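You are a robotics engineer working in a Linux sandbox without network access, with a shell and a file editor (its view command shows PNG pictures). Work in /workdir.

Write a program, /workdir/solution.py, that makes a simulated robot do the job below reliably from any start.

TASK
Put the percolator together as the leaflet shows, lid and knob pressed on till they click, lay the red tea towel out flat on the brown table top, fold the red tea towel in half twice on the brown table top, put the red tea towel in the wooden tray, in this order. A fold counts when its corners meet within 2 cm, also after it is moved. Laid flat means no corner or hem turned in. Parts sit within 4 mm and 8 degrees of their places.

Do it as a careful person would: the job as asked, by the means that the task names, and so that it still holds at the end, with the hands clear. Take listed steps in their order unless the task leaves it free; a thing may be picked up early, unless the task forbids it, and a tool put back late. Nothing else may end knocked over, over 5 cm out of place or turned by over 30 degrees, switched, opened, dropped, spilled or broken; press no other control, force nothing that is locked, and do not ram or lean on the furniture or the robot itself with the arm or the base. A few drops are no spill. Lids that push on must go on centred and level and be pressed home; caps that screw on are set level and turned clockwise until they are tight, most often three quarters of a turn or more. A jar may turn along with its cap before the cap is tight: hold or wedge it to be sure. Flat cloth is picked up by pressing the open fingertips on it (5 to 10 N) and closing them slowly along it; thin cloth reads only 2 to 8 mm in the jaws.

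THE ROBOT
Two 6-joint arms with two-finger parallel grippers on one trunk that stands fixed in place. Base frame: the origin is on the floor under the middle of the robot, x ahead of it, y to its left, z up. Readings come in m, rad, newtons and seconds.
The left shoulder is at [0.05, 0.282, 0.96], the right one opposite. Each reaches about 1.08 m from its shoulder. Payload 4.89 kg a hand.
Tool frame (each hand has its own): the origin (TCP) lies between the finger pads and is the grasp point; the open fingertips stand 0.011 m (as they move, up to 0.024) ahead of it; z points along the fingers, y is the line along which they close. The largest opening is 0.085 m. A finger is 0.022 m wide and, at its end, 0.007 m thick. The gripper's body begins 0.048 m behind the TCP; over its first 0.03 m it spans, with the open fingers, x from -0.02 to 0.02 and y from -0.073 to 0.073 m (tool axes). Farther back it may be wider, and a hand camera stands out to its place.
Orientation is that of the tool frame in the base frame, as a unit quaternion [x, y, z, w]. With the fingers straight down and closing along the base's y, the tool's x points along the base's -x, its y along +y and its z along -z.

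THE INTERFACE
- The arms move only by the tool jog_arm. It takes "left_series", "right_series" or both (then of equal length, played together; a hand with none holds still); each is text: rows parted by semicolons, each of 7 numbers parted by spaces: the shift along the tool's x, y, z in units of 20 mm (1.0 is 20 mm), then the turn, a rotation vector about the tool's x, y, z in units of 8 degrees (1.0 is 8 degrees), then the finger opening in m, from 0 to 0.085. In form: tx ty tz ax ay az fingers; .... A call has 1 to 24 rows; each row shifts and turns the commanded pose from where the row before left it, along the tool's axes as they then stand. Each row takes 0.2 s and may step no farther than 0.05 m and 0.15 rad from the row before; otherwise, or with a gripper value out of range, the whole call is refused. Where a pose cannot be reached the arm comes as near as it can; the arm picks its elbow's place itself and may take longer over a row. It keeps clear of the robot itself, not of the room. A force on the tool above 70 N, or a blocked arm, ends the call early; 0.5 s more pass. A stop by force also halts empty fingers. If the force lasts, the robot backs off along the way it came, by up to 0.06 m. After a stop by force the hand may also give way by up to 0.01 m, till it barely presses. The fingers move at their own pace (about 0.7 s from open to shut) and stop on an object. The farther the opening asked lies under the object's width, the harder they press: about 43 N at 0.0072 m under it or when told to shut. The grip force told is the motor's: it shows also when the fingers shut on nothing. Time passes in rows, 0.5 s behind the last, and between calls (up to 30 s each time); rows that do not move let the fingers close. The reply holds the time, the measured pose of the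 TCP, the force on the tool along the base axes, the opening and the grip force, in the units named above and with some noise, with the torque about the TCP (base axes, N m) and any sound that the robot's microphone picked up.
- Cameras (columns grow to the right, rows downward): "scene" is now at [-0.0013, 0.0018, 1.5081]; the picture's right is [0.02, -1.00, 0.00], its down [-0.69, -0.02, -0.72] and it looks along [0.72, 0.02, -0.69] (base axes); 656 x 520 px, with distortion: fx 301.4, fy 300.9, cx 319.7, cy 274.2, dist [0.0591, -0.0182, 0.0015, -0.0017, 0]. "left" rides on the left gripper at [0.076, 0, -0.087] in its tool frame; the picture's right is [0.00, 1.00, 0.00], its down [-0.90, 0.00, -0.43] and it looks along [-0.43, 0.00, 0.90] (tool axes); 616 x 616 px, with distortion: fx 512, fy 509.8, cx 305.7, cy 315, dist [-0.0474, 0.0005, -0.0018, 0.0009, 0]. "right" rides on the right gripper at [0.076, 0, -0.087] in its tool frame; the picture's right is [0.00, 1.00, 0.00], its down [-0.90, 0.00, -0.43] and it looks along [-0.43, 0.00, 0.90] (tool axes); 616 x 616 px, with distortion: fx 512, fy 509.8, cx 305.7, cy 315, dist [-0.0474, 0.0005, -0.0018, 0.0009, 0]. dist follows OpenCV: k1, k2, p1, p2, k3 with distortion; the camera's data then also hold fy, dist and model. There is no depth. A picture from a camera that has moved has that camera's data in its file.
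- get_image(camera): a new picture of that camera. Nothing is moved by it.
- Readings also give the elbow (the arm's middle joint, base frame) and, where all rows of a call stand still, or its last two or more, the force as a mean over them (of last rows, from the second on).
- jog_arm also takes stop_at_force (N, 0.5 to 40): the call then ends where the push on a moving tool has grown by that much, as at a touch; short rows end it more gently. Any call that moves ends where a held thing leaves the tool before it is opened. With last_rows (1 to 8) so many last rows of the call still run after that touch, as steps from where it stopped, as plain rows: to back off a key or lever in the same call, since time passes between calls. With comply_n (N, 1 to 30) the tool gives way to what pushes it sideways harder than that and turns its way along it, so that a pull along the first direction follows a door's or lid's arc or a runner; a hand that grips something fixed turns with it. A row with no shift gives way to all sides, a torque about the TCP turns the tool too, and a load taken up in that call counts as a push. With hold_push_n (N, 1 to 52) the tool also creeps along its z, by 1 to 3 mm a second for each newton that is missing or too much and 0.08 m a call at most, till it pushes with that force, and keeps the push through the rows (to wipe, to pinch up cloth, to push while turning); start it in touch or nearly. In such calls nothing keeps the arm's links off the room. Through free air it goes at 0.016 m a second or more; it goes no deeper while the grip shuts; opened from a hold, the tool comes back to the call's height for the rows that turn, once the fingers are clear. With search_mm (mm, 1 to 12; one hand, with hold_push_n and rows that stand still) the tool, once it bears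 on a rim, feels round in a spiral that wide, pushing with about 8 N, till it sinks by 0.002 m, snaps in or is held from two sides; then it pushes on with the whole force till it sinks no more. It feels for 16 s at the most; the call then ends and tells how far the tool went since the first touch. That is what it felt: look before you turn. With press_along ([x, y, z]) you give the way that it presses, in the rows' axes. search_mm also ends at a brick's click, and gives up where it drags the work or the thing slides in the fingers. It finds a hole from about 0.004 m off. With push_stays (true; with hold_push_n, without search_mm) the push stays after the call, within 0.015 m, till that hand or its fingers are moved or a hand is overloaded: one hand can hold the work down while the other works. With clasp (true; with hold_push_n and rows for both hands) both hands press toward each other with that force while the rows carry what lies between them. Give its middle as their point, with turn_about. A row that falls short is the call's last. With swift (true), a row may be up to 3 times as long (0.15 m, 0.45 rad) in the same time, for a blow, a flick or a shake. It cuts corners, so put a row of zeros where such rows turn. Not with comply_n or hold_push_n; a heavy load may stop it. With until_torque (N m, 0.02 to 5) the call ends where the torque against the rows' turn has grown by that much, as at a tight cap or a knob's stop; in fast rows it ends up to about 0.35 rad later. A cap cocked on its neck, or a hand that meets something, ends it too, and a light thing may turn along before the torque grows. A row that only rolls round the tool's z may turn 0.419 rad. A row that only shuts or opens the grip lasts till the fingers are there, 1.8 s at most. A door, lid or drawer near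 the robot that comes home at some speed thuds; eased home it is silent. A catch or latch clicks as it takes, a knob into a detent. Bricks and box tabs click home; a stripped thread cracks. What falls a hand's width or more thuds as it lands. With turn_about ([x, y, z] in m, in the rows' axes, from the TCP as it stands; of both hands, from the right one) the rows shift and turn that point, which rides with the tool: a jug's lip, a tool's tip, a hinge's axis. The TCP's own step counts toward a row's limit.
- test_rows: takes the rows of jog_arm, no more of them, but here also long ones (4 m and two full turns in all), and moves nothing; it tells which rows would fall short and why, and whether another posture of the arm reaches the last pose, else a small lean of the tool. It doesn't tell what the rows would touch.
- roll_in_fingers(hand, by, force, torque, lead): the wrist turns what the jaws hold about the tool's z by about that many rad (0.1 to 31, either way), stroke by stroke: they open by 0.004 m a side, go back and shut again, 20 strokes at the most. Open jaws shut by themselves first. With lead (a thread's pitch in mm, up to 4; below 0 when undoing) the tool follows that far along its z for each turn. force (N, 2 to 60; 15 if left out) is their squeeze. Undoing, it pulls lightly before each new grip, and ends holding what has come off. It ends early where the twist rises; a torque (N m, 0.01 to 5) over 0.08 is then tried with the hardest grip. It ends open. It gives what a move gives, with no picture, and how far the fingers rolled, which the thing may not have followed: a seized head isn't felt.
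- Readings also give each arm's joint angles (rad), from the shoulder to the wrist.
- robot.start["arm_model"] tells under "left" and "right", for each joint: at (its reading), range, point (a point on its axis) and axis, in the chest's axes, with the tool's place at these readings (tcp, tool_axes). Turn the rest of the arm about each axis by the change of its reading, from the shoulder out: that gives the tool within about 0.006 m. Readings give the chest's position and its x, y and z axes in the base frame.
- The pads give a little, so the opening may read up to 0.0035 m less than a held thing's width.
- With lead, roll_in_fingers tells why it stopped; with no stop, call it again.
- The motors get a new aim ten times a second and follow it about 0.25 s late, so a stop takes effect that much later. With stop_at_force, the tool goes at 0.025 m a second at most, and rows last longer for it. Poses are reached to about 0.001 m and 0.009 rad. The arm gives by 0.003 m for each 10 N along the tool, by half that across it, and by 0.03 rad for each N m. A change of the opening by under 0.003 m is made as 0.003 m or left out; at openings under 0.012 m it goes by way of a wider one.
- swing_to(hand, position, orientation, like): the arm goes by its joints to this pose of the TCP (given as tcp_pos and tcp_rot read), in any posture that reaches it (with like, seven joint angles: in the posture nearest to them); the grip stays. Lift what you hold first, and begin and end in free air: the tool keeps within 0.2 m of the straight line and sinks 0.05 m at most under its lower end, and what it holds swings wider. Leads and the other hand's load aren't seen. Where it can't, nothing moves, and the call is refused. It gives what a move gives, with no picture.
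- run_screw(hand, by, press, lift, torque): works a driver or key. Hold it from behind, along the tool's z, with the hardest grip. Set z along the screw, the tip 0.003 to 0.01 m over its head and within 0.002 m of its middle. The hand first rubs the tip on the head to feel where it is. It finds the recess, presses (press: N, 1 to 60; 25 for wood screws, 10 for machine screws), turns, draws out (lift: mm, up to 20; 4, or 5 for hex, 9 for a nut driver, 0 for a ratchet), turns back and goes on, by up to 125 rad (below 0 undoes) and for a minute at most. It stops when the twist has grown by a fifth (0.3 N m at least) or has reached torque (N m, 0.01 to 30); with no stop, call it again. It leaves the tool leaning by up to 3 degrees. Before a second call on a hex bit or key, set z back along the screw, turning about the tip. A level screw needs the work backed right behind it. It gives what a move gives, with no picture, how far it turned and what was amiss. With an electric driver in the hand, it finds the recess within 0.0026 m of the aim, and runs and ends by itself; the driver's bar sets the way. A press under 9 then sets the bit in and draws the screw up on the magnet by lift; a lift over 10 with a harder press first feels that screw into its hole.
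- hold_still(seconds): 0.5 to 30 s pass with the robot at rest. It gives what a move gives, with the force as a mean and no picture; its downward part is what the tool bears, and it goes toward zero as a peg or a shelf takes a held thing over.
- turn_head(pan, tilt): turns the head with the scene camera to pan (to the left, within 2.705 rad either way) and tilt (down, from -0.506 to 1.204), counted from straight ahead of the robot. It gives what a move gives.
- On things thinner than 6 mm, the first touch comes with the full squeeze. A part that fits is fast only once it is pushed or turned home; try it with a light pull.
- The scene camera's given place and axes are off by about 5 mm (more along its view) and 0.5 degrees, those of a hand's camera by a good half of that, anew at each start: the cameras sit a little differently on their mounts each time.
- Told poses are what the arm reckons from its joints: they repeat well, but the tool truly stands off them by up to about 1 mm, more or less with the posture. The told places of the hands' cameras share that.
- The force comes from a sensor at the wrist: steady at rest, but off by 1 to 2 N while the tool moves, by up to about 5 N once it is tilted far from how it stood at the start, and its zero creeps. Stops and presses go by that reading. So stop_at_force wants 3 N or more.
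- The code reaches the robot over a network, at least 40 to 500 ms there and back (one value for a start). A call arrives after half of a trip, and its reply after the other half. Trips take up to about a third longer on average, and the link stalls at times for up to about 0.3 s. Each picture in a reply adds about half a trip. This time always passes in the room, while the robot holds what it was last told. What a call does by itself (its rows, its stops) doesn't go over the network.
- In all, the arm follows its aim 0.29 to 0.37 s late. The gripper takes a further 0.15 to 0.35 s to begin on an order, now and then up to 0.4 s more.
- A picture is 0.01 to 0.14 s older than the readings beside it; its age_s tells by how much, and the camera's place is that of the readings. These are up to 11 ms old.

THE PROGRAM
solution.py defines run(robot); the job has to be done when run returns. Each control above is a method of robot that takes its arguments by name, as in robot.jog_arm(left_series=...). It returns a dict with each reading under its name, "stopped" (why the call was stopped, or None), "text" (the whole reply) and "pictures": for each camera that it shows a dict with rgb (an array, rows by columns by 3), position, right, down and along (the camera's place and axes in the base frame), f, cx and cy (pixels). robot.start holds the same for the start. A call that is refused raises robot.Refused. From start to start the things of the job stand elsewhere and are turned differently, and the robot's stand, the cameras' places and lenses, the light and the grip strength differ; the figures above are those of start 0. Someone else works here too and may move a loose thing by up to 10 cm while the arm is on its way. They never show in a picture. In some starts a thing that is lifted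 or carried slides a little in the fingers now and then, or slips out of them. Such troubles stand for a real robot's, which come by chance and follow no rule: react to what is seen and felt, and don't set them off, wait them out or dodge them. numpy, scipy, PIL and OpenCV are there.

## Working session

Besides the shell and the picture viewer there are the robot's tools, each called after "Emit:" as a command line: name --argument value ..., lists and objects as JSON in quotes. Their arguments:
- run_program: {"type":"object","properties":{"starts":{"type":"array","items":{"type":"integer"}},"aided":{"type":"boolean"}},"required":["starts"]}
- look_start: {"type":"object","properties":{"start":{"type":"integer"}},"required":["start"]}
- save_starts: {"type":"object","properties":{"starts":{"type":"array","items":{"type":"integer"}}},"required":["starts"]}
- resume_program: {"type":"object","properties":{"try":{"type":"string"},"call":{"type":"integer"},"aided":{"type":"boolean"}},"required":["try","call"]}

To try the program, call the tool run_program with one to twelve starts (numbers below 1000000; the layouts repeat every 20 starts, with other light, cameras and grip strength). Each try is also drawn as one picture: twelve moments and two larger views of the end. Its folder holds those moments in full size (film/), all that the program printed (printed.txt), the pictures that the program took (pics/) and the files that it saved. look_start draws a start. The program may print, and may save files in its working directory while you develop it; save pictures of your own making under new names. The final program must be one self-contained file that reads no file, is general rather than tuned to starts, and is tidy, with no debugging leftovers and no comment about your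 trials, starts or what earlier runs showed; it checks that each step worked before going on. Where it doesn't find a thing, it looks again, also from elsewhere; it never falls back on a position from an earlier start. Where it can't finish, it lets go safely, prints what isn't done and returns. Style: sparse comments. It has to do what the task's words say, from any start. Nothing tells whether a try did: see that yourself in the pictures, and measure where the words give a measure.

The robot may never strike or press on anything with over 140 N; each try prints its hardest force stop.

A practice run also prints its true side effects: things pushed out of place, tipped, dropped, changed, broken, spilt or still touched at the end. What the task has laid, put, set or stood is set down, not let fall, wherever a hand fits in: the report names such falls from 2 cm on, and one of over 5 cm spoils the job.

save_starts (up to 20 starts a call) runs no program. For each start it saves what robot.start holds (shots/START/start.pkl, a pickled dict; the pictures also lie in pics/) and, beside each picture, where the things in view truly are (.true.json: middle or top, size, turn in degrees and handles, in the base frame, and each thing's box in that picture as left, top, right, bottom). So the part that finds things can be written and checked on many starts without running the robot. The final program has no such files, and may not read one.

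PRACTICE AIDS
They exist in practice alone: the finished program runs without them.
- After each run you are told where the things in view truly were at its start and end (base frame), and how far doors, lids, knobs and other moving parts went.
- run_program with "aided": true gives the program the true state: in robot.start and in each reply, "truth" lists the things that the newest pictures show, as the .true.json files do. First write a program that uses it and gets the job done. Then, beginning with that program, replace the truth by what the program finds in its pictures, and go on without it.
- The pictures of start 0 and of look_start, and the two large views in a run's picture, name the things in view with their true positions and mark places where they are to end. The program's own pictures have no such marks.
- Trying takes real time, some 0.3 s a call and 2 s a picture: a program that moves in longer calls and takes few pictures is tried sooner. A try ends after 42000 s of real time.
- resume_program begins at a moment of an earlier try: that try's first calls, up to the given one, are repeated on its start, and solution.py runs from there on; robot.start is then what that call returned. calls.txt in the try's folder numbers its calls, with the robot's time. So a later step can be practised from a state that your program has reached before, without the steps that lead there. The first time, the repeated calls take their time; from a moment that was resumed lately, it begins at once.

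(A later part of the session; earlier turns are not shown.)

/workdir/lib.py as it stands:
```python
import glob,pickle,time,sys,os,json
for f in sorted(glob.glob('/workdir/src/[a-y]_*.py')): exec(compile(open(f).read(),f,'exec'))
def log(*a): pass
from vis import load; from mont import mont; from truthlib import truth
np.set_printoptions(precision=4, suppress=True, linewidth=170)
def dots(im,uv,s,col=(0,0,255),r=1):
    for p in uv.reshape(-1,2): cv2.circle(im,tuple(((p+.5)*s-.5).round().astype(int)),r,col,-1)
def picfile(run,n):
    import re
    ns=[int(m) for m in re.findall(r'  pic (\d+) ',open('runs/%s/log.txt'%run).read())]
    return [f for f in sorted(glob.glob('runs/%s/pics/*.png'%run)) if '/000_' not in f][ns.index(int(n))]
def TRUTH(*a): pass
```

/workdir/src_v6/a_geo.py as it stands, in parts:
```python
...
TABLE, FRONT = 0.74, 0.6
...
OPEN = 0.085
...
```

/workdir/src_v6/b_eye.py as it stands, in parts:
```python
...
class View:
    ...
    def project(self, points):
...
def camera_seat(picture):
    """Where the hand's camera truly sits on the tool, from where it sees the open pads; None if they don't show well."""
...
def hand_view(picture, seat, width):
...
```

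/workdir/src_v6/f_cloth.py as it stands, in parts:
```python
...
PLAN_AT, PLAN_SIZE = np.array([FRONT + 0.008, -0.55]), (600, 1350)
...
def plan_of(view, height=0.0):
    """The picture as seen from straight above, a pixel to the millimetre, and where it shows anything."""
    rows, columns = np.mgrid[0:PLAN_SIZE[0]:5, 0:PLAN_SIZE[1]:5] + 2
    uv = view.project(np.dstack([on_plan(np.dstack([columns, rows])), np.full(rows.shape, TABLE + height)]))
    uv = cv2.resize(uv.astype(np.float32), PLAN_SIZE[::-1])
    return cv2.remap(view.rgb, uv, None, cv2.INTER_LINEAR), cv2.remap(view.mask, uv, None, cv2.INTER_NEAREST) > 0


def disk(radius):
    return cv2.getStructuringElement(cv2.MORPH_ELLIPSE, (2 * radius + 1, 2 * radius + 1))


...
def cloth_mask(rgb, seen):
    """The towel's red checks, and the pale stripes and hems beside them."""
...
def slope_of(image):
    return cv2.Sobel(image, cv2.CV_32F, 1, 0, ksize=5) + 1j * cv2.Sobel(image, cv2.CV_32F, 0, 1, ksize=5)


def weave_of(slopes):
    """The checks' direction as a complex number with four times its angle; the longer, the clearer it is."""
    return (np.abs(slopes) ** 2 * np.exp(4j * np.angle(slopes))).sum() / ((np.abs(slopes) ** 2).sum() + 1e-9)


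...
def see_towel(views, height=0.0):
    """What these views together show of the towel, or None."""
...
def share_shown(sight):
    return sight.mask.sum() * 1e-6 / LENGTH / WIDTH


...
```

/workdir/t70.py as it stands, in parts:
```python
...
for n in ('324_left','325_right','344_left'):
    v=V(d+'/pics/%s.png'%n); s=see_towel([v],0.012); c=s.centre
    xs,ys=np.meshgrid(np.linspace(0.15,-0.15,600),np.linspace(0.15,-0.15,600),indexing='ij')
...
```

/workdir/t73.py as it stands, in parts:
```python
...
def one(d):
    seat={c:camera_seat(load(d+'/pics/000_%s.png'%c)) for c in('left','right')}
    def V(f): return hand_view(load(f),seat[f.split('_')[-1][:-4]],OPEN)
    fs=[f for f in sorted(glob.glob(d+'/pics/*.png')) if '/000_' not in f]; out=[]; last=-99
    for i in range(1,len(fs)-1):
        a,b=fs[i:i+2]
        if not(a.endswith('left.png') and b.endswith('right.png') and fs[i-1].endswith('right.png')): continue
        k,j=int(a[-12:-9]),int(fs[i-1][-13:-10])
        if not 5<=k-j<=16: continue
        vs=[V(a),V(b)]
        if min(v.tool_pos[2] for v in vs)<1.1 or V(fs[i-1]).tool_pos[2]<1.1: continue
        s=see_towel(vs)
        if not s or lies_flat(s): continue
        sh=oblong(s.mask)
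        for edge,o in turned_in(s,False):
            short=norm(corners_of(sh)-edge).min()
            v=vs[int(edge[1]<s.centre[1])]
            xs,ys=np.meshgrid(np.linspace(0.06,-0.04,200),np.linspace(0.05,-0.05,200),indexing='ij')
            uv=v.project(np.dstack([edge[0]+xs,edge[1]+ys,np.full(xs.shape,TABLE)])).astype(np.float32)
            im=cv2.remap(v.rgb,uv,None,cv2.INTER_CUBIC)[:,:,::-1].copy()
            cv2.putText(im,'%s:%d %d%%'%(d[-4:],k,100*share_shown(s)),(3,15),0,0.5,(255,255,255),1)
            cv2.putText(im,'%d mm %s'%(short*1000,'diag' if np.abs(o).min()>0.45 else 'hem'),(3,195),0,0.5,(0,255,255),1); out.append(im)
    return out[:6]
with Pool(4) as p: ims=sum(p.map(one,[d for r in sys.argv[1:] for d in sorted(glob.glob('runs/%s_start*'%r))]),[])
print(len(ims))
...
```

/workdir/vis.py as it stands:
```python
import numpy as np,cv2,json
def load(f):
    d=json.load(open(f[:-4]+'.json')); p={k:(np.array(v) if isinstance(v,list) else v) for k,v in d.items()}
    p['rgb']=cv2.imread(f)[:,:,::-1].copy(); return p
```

View /workdir/v/a.png

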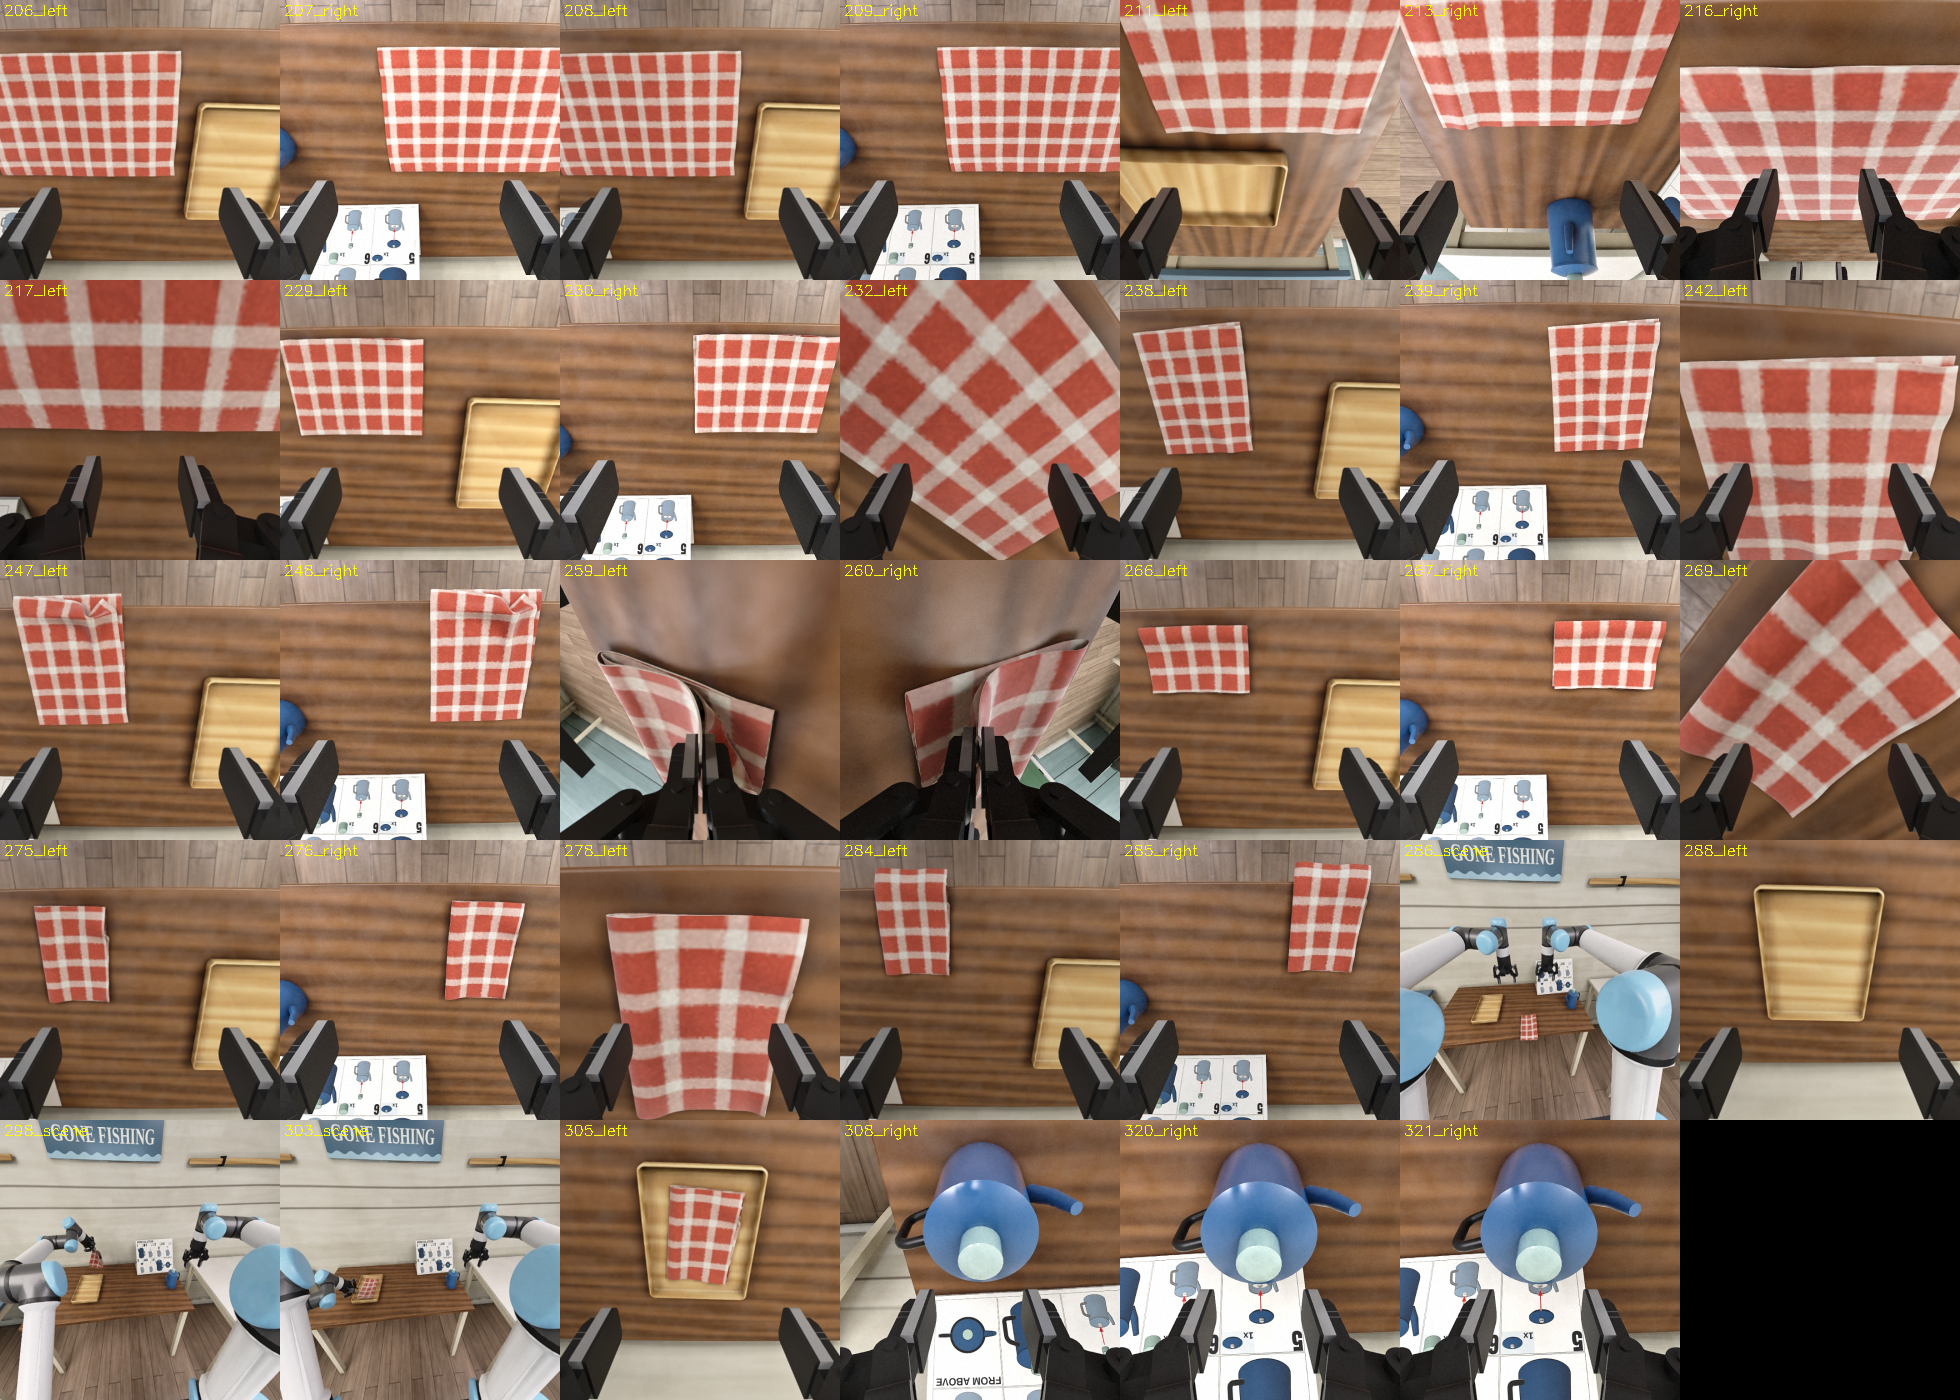

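View /workdir/v/asm.png

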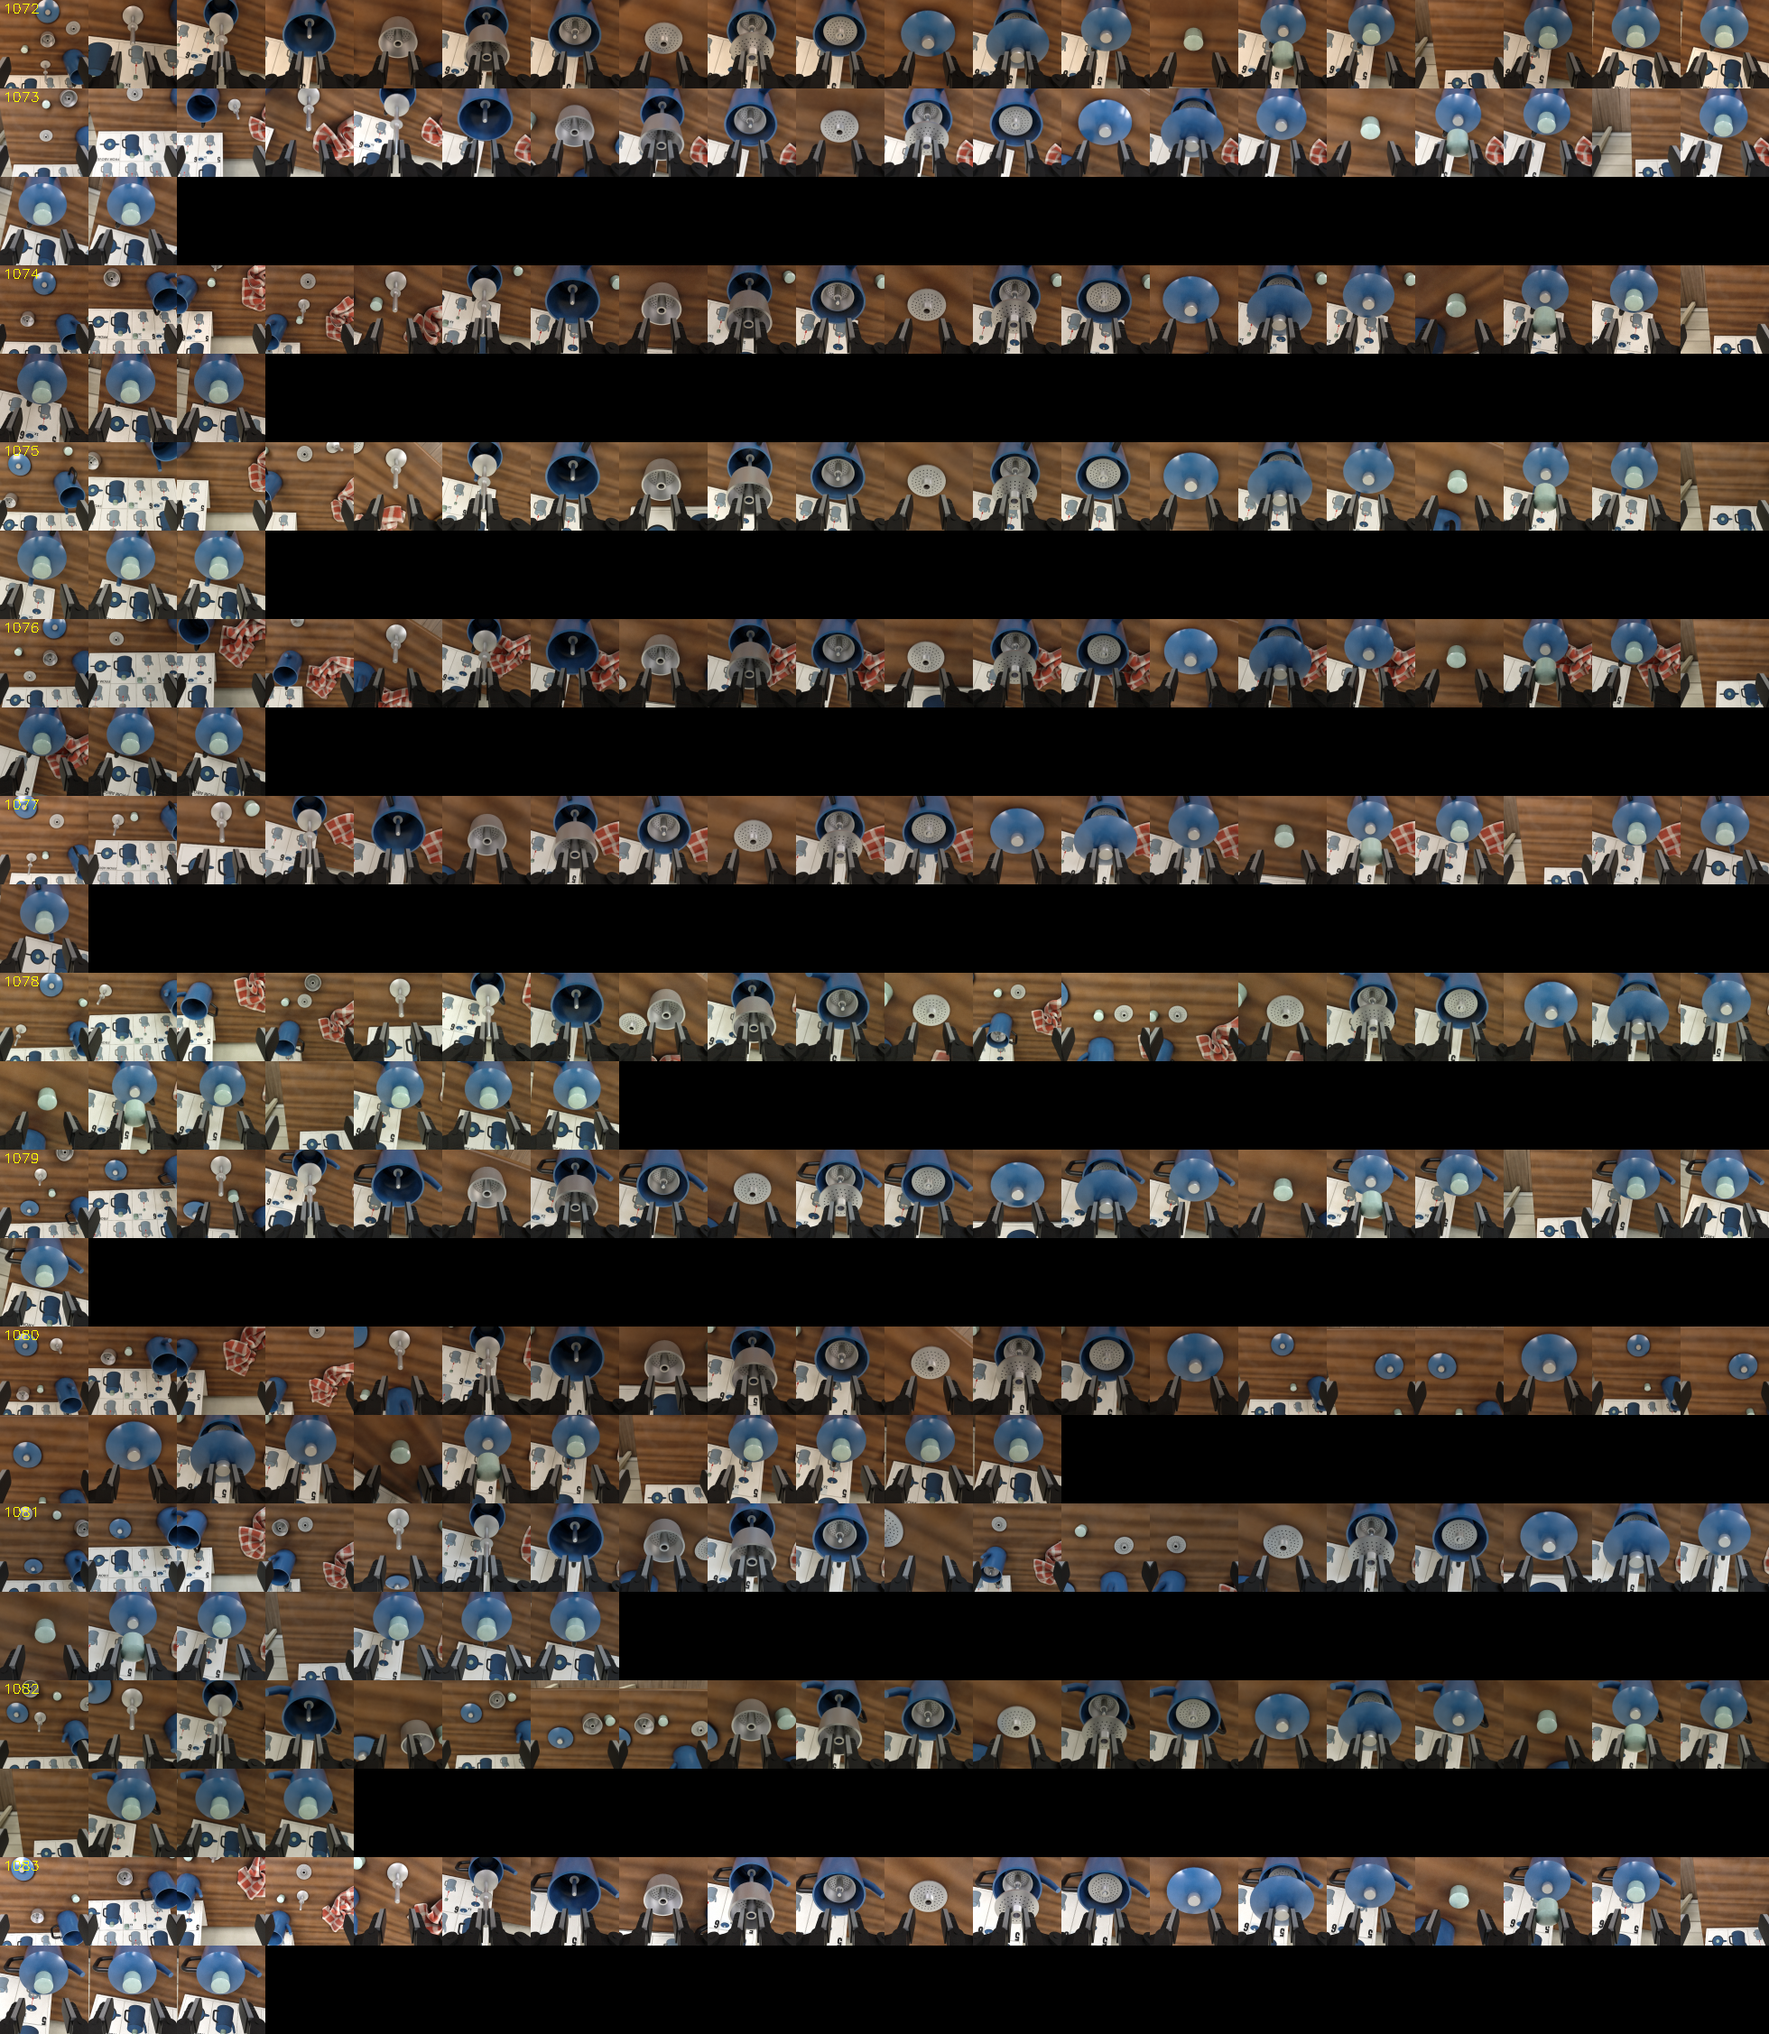

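```bash
cd /workdir; python3 - <<'E'
from lib import *
d='runs/080_start1083'
seat={c:camera_seat(load(d+'/pics/000_%s.png'%c)) for c in('left','right')}
def V(f,w=OPEN): return hand_view(load(f),seat[f.split('_')[-1][:-4]],w)
ims=[]
for n in ('229_left','238_left','242_left','247_left','248_right','266_left'):
    v=V(d+'/pics/%s.png'%n); print(n,v.tool_pos)
    xs,ys=np.meshgrid(np.linspace(0.92,0.57,700),np.linspace(0.15,-0.17,640),indexing='ij')
    uv=v.project(np.dstack([xs,ys,np.full(xs.shape,TABLE)])).astype(np.float32)
    im=cv2.remap(v.rgb,uv,None,cv2.INTER_CUBIC)[:,:,::-1].copy(); cv2.putText(im,n,(5,20),0,0.7,(255,255,255),2); ims.append(im)
cv2.imwrite('v/a.png',np.vstack([np.hstack(ims[i:i+3]) for i in range(0,len(ims),3)]))
print(FRONT)
E
sed -n '195,222p' runs/080_start1083/calls.txt
```

```text
229_left [0.6601 0.1482 1.1206]
238_left [0.6949 0.1092 1.1196]
242_left [ 0.6852 -0.0243  0.8236]
247_left [0.6611 0.116  1.1198]
248_right [ 0.6591 -0.1439  1.1197]
266_left [0.6609 0.1089 1.1201]
0.6
195 407.6 s jog_arm
196 411.7 s jog_arm
197 415.7 s jog_arm
198 417.1 s jog_arm
199 420.2 s jog_arm
200 420.4 s get_image
201 420.7 s get_image
202 423.8 s jog_arm
203 424.0 s get_image
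204 426.4 s jog_arm
205 430.9 s jog_arm
206 432.9 s jog_arm
207 436.0 s jog_arm
208 436.2 s get_image
209 436.5 s get_image
210 440.4 s jog_arm
211 443.8 s jog_arm
212 445.9 s jog_arm
213 449.0 s jog_arm
214 451.8 s jog_arm
215 452.9 s jog_arm
216 455.4 s jog_arm
217 461.1 s jog_arm
218 462.3 s hold_still
219 462.5 s get_image
220 462.8 s get_image
221 464.9 s jog_arm
222 467.0 s jog_arm
```

View /workdir/v/a.png

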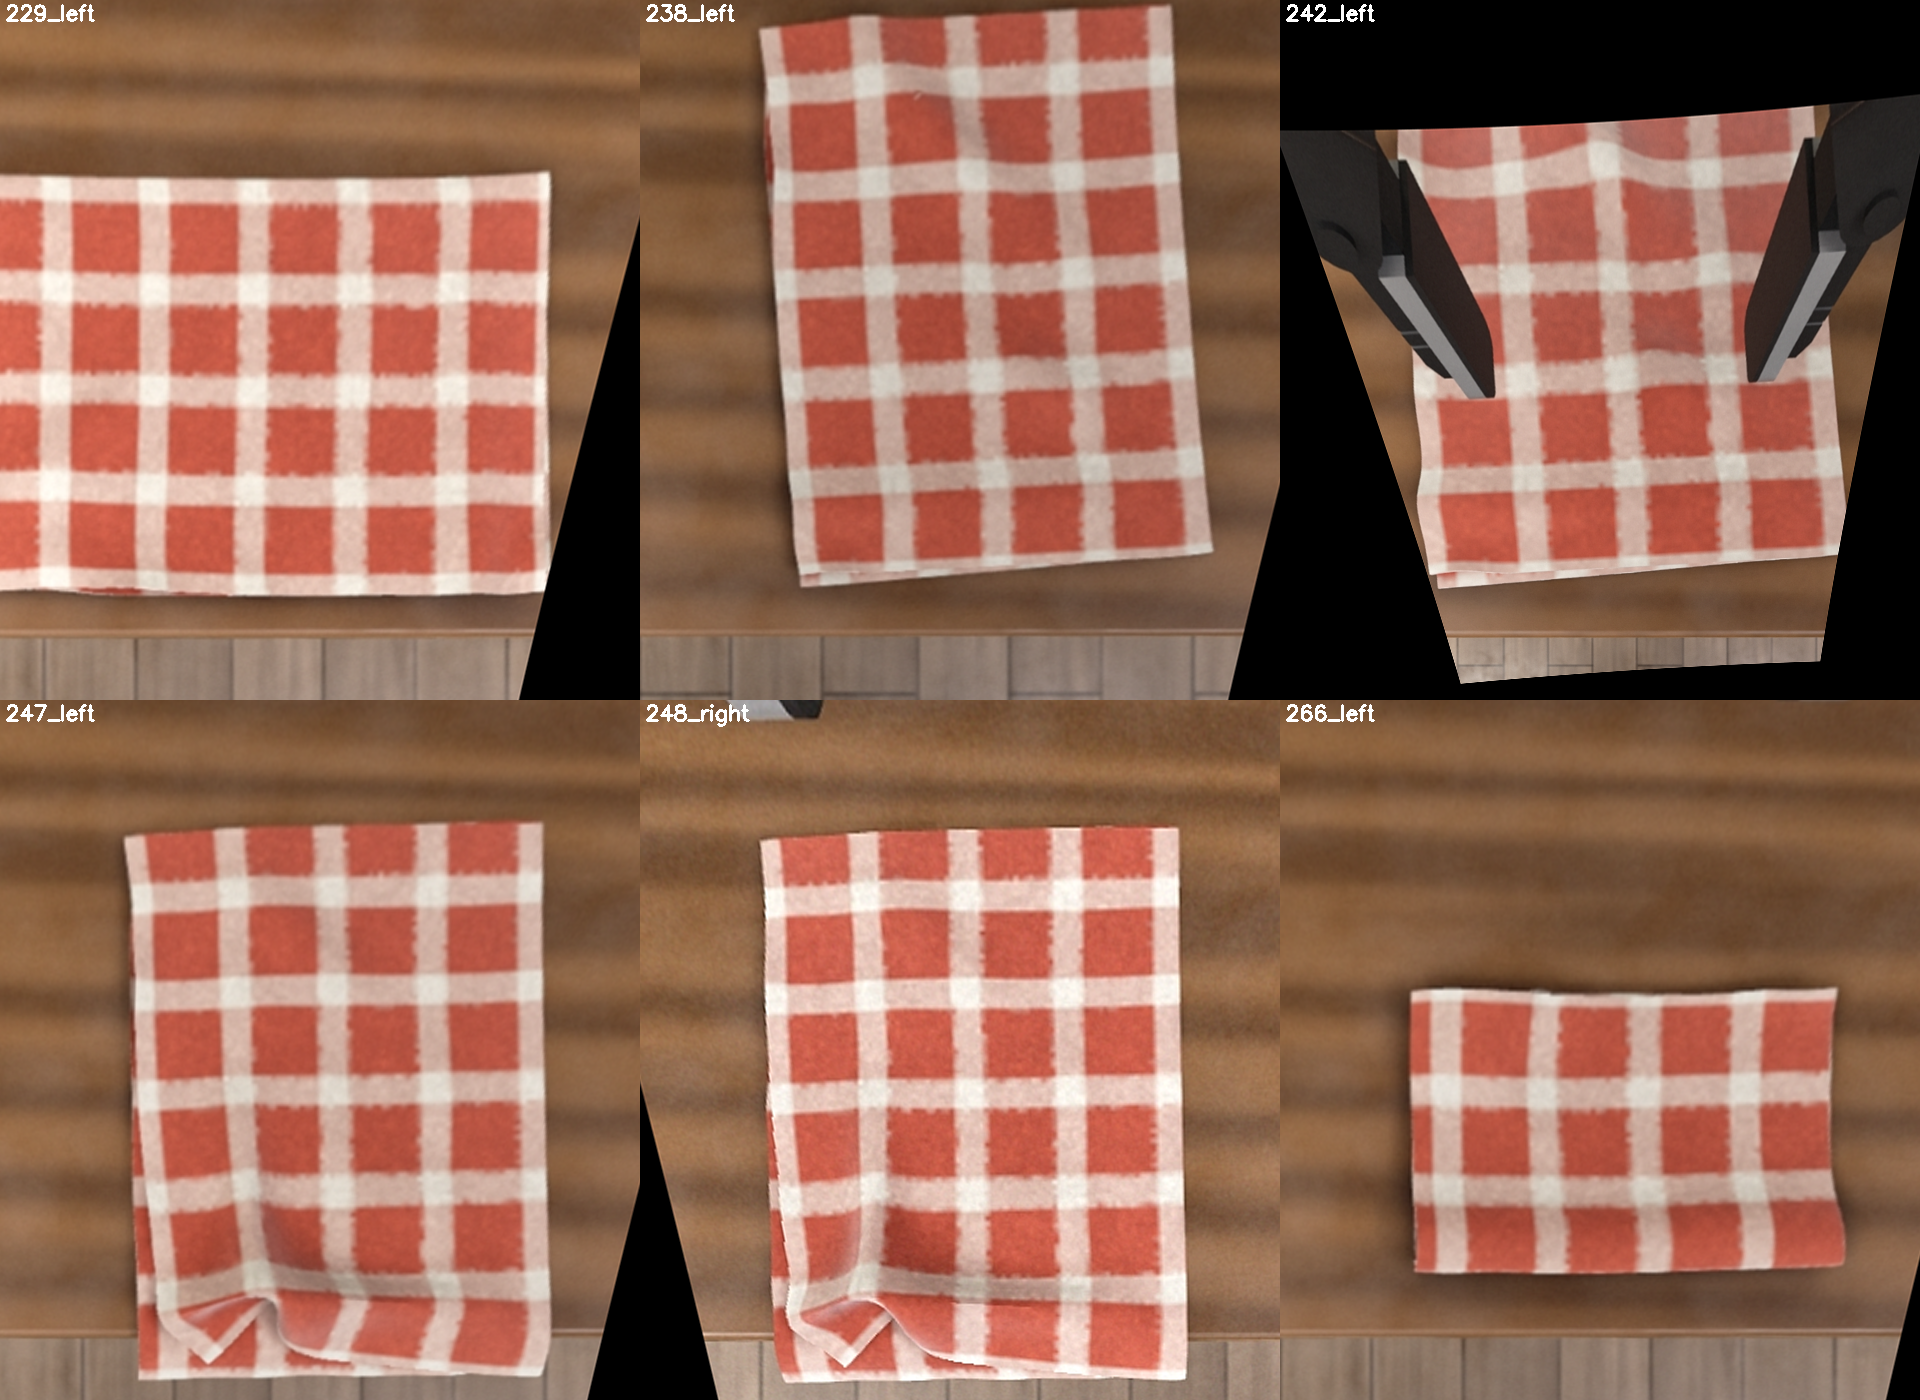

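```bash
cd /workdir && cat > t75.py <<'E'
# weave straightness of folded states
from lib import *
from multiprocessing import Pool
def straight(mask, redness, sigma):
    inner = cv2.erode(mask.astype(np.uint8), disk(5)) > 0
    slope = slope_of(redness)
    power = np.abs(slope) ** 2 * inner
    square = power * np.cos(4 * np.angle(slope) - np.angle(weave_of(slope[inner])))
    f = cv2.GaussianBlur(square.astype(np.float32), (0, 0), sigma) / (cv2.GaussianBlur(power.astype(np.float32), (0, 0), sigma) + 1e-9)
    core = cv2.erode(mask.astype(np.uint8), disk(15)) > 0
    return f[core].min(), np.median(f[core])
def one(d):
    seat={c:camera_seat(load(d+'/pics/000_%s.png'%c)) for c in('left','right')}
    def V(f): return hand_view(load(f),seat[f.split('_')[-1][:-4]],OPEN)
    fs=[f for f in sorted(glob.glob(d+'/pics/*.png')) if '/000_' not in f]; out=[]
    groups=[((a,b),0) for a,b in zip(fs[-42:],fs[-41:]) if a.endswith('left.png') and b.endswith('right.png') and int(b[-13:-10])-int(a[-12:-9])==1]
    groups.append((([f for f in fs if f.endswith('left.png')][-1],),0.012))
    for g,h in groups:
        vs=[V(f) for f in g]
        if min(v.tool_pos[2] for v in vs)<1.08: continue
        s=see_towel(vs,h)
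        if not s: continue
        sh=share_shown(s)
        if not(0.44<sh<0.56 or 0.21<sh<0.3): continue
        red=np.zeros(PLAN_SIZE,np.float32)
        for v in vs:
            rgb,shown=plan_of(v,h); red[shown]=cloth_mask(rgb,shown)[1][shown]
        v=vs[-1]; c=s.centre
        xs,ys=np.meshgrid(np.linspace(0.16,-0.16,240),np.linspace(0.16,-0.16,240),indexing='ij')
        im=cv2.remap(v.rgb,v.project(np.dstack([c[0]+xs,c[1]+ys,np.full(xs.shape,TABLE+h)])).astype(np.float32),None,cv2.INTER_CUBIC)[:,:,::-1].copy()
        out.append((d[-4:],g[0][-12:-9],'T' if h else 'H' if sh>0.4 else 'Q',[straight(s.mask,red,k) for k in (12,18)],[straight(s.mask,cv2.GaussianBlur(red,(0,0),2),k) for k in (12,18)],im))
    return out
with Pool(4) as p: rs=sum(p.map(one,[d for r in sys.argv[1:] for d in sorted(glob.glob('runs/%s_start*'%r))]),[])
pickle.dump(rs,open('v/weave.pkl','wb'))
for j,k in((3,0),(3,1),(4,0),(4,1)):
    print(j,k,len(rs),[(r[0],r[1],r[2],round(float(r[j][k][0]),2)) for r in sorted(rs,key=lambda r:r[j][k][0])[:12]])
ims=[]
for r in sorted(rs,key=lambda r:r[4][1][0])[:24]:
    im=r[5].copy(); cv2.putText(im,'%s:%s %s %.2f'%(*r[:3],r[4][1][0]),(3,15),0,0.5,(255,255,255),1); ims.append(im)
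cv2.imwrite('v/a.png',np.vstack([np.hstack(ims[i:i+8]) for i in range(0,len(ims),8)]))
E
time python3 t75.py 052 053 061 064 074 080
```

```text
multiprocessing.pool.RemoteTraceback: 
"""
Traceback (most recent call last):
  File "/workdir/t75.py", line 17, in one
    groups.append((([f for f in fs if f.endswith('left.png')][-1],),0.012))
                    ~~~~~~~~~~~~~~~~~~~~~~~~~~~~~~~~~~~~~~~~~^^^^
IndexError: list index out of range
"""

The above exception was the direct cause of the following exception:

Traceback (most recent call last):
  File "/workdir/t75.py", line 33, in <module>
    with Pool(4) as p: rs=sum(p.map(one,[d for r in sys.argv[1:] for d in sorted(glob.glob('runs/%s_start*'%r))]),[])
                              ~~~~~^^^^^^^^^^^^^^^^^^^^^^^^^^^^^^^^^^^^^^^^^^^^^^^^^^^^^^^^^^^^^^^^^^^^^^^^^^^^^^
IndexError: list index out of range

real	2m21.683s
user	4m21.902s
sys	0m7.257s
```

View /workdir/v/a.png

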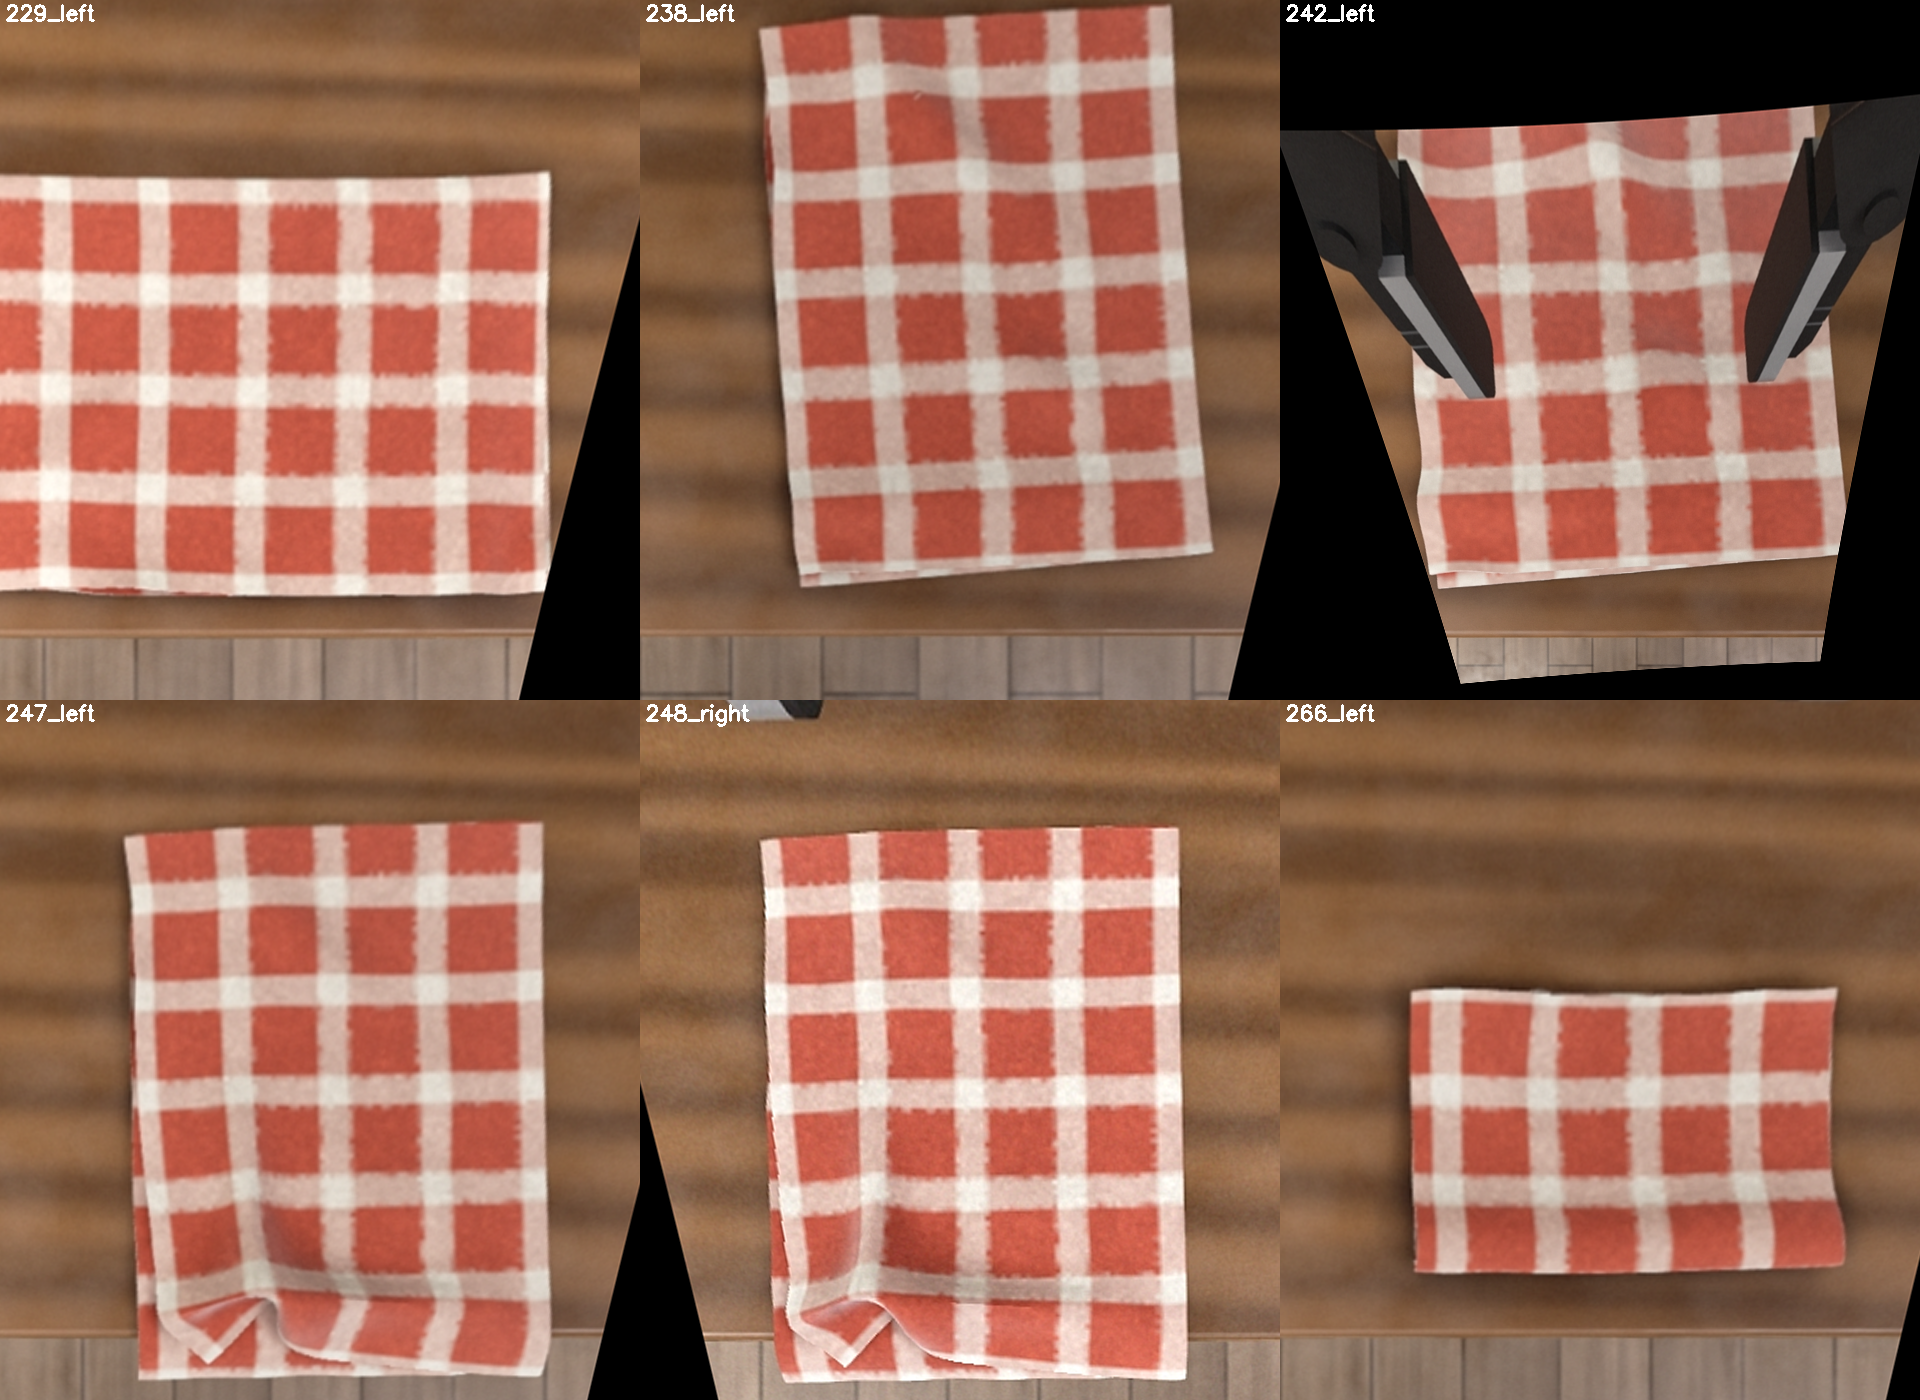

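```bash
cd /workdir && sed -i "s/    groups=\[((a,b),0)/    if not any(f.endswith('left.png') for f in fs): return []\n    groups=[((a,b),0)/" t75.py && time python3 t75.py 052 053 061 064 074 080
```

```text
3 0 420 [('1045', '288', 'H', -0.09), ('1034', '528', 'H', 0.01), ('1045', '279', 'H', 0.02), ('1045', '269', 'H', 0.04), ('1028', '339', 'Q', 0.07), ('1083', '247', 'H', 0.13), ('1050', '368', 'T', 0.14), ('1034', '520', 'H', 0.15), ('1030', '381', 'T', 0.21), ('1039', '336', 'H', 0.25), ('1077', '405', 'T', 0.26), ('1061', '270', 'H', 0.27)]
3 1 420 [('1045', '288', 'H', 0.1), ('1045', '279', 'H', 0.15), ('1045', '269', 'H', 0.18), ('1028', '339', 'Q', 0.24), ('1034', '528', 'H', 0.24), ('1083', '247', 'H', 0.25), ('1050', '368', 'T', 0.33), ('1030', '381', 'T', 0.36), ('1039', '336', 'H', 0.36), ('1077', '405', 'T', 0.4), ('1034', '520', 'H', 0.4), ('1050', '340', 'Q', 0.41)]
4 0 420 [('1045', '288', 'H', -0.14), ('1034', '528', 'H', -0.06), ('1045', '279', 'H', -0.01), ('1045', '269', 'H', 0.01), ('1050', '368', 'T', 0.05), ('1061', '270', 'H', 0.05), ('1034', '520', 'H', 0.06), ('1028', '339', 'Q', 0.1), ('1049', '288', 'H', 0.12), ('1030', '381', 'T', 0.14), ('1057', '236', 'H', 0.15), ('1032', '324', 'H', 0.16)]
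4 1 420 [('1045', '288', 'H', 0.06), ('1045', '279', 'H', 0.11), ('1045', '269', 'H', 0.14), ('1034', '528', 'H', 0.18), ('1083', '247', 'H', 0.23), ('1050', '368', 'T', 0.26), ('1028', '339', 'Q', 0.27), ('1030', '381', 'T', 0.31), ('1034', '520', 'H', 0.31), ('1039', '336', 'H', 0.31), ('1061', '270', 'H', 0.33), ('1049', '288', 'H', 0.33)]
real	2m31.939s
user	4m41.920s
sys	0m7.042s
```

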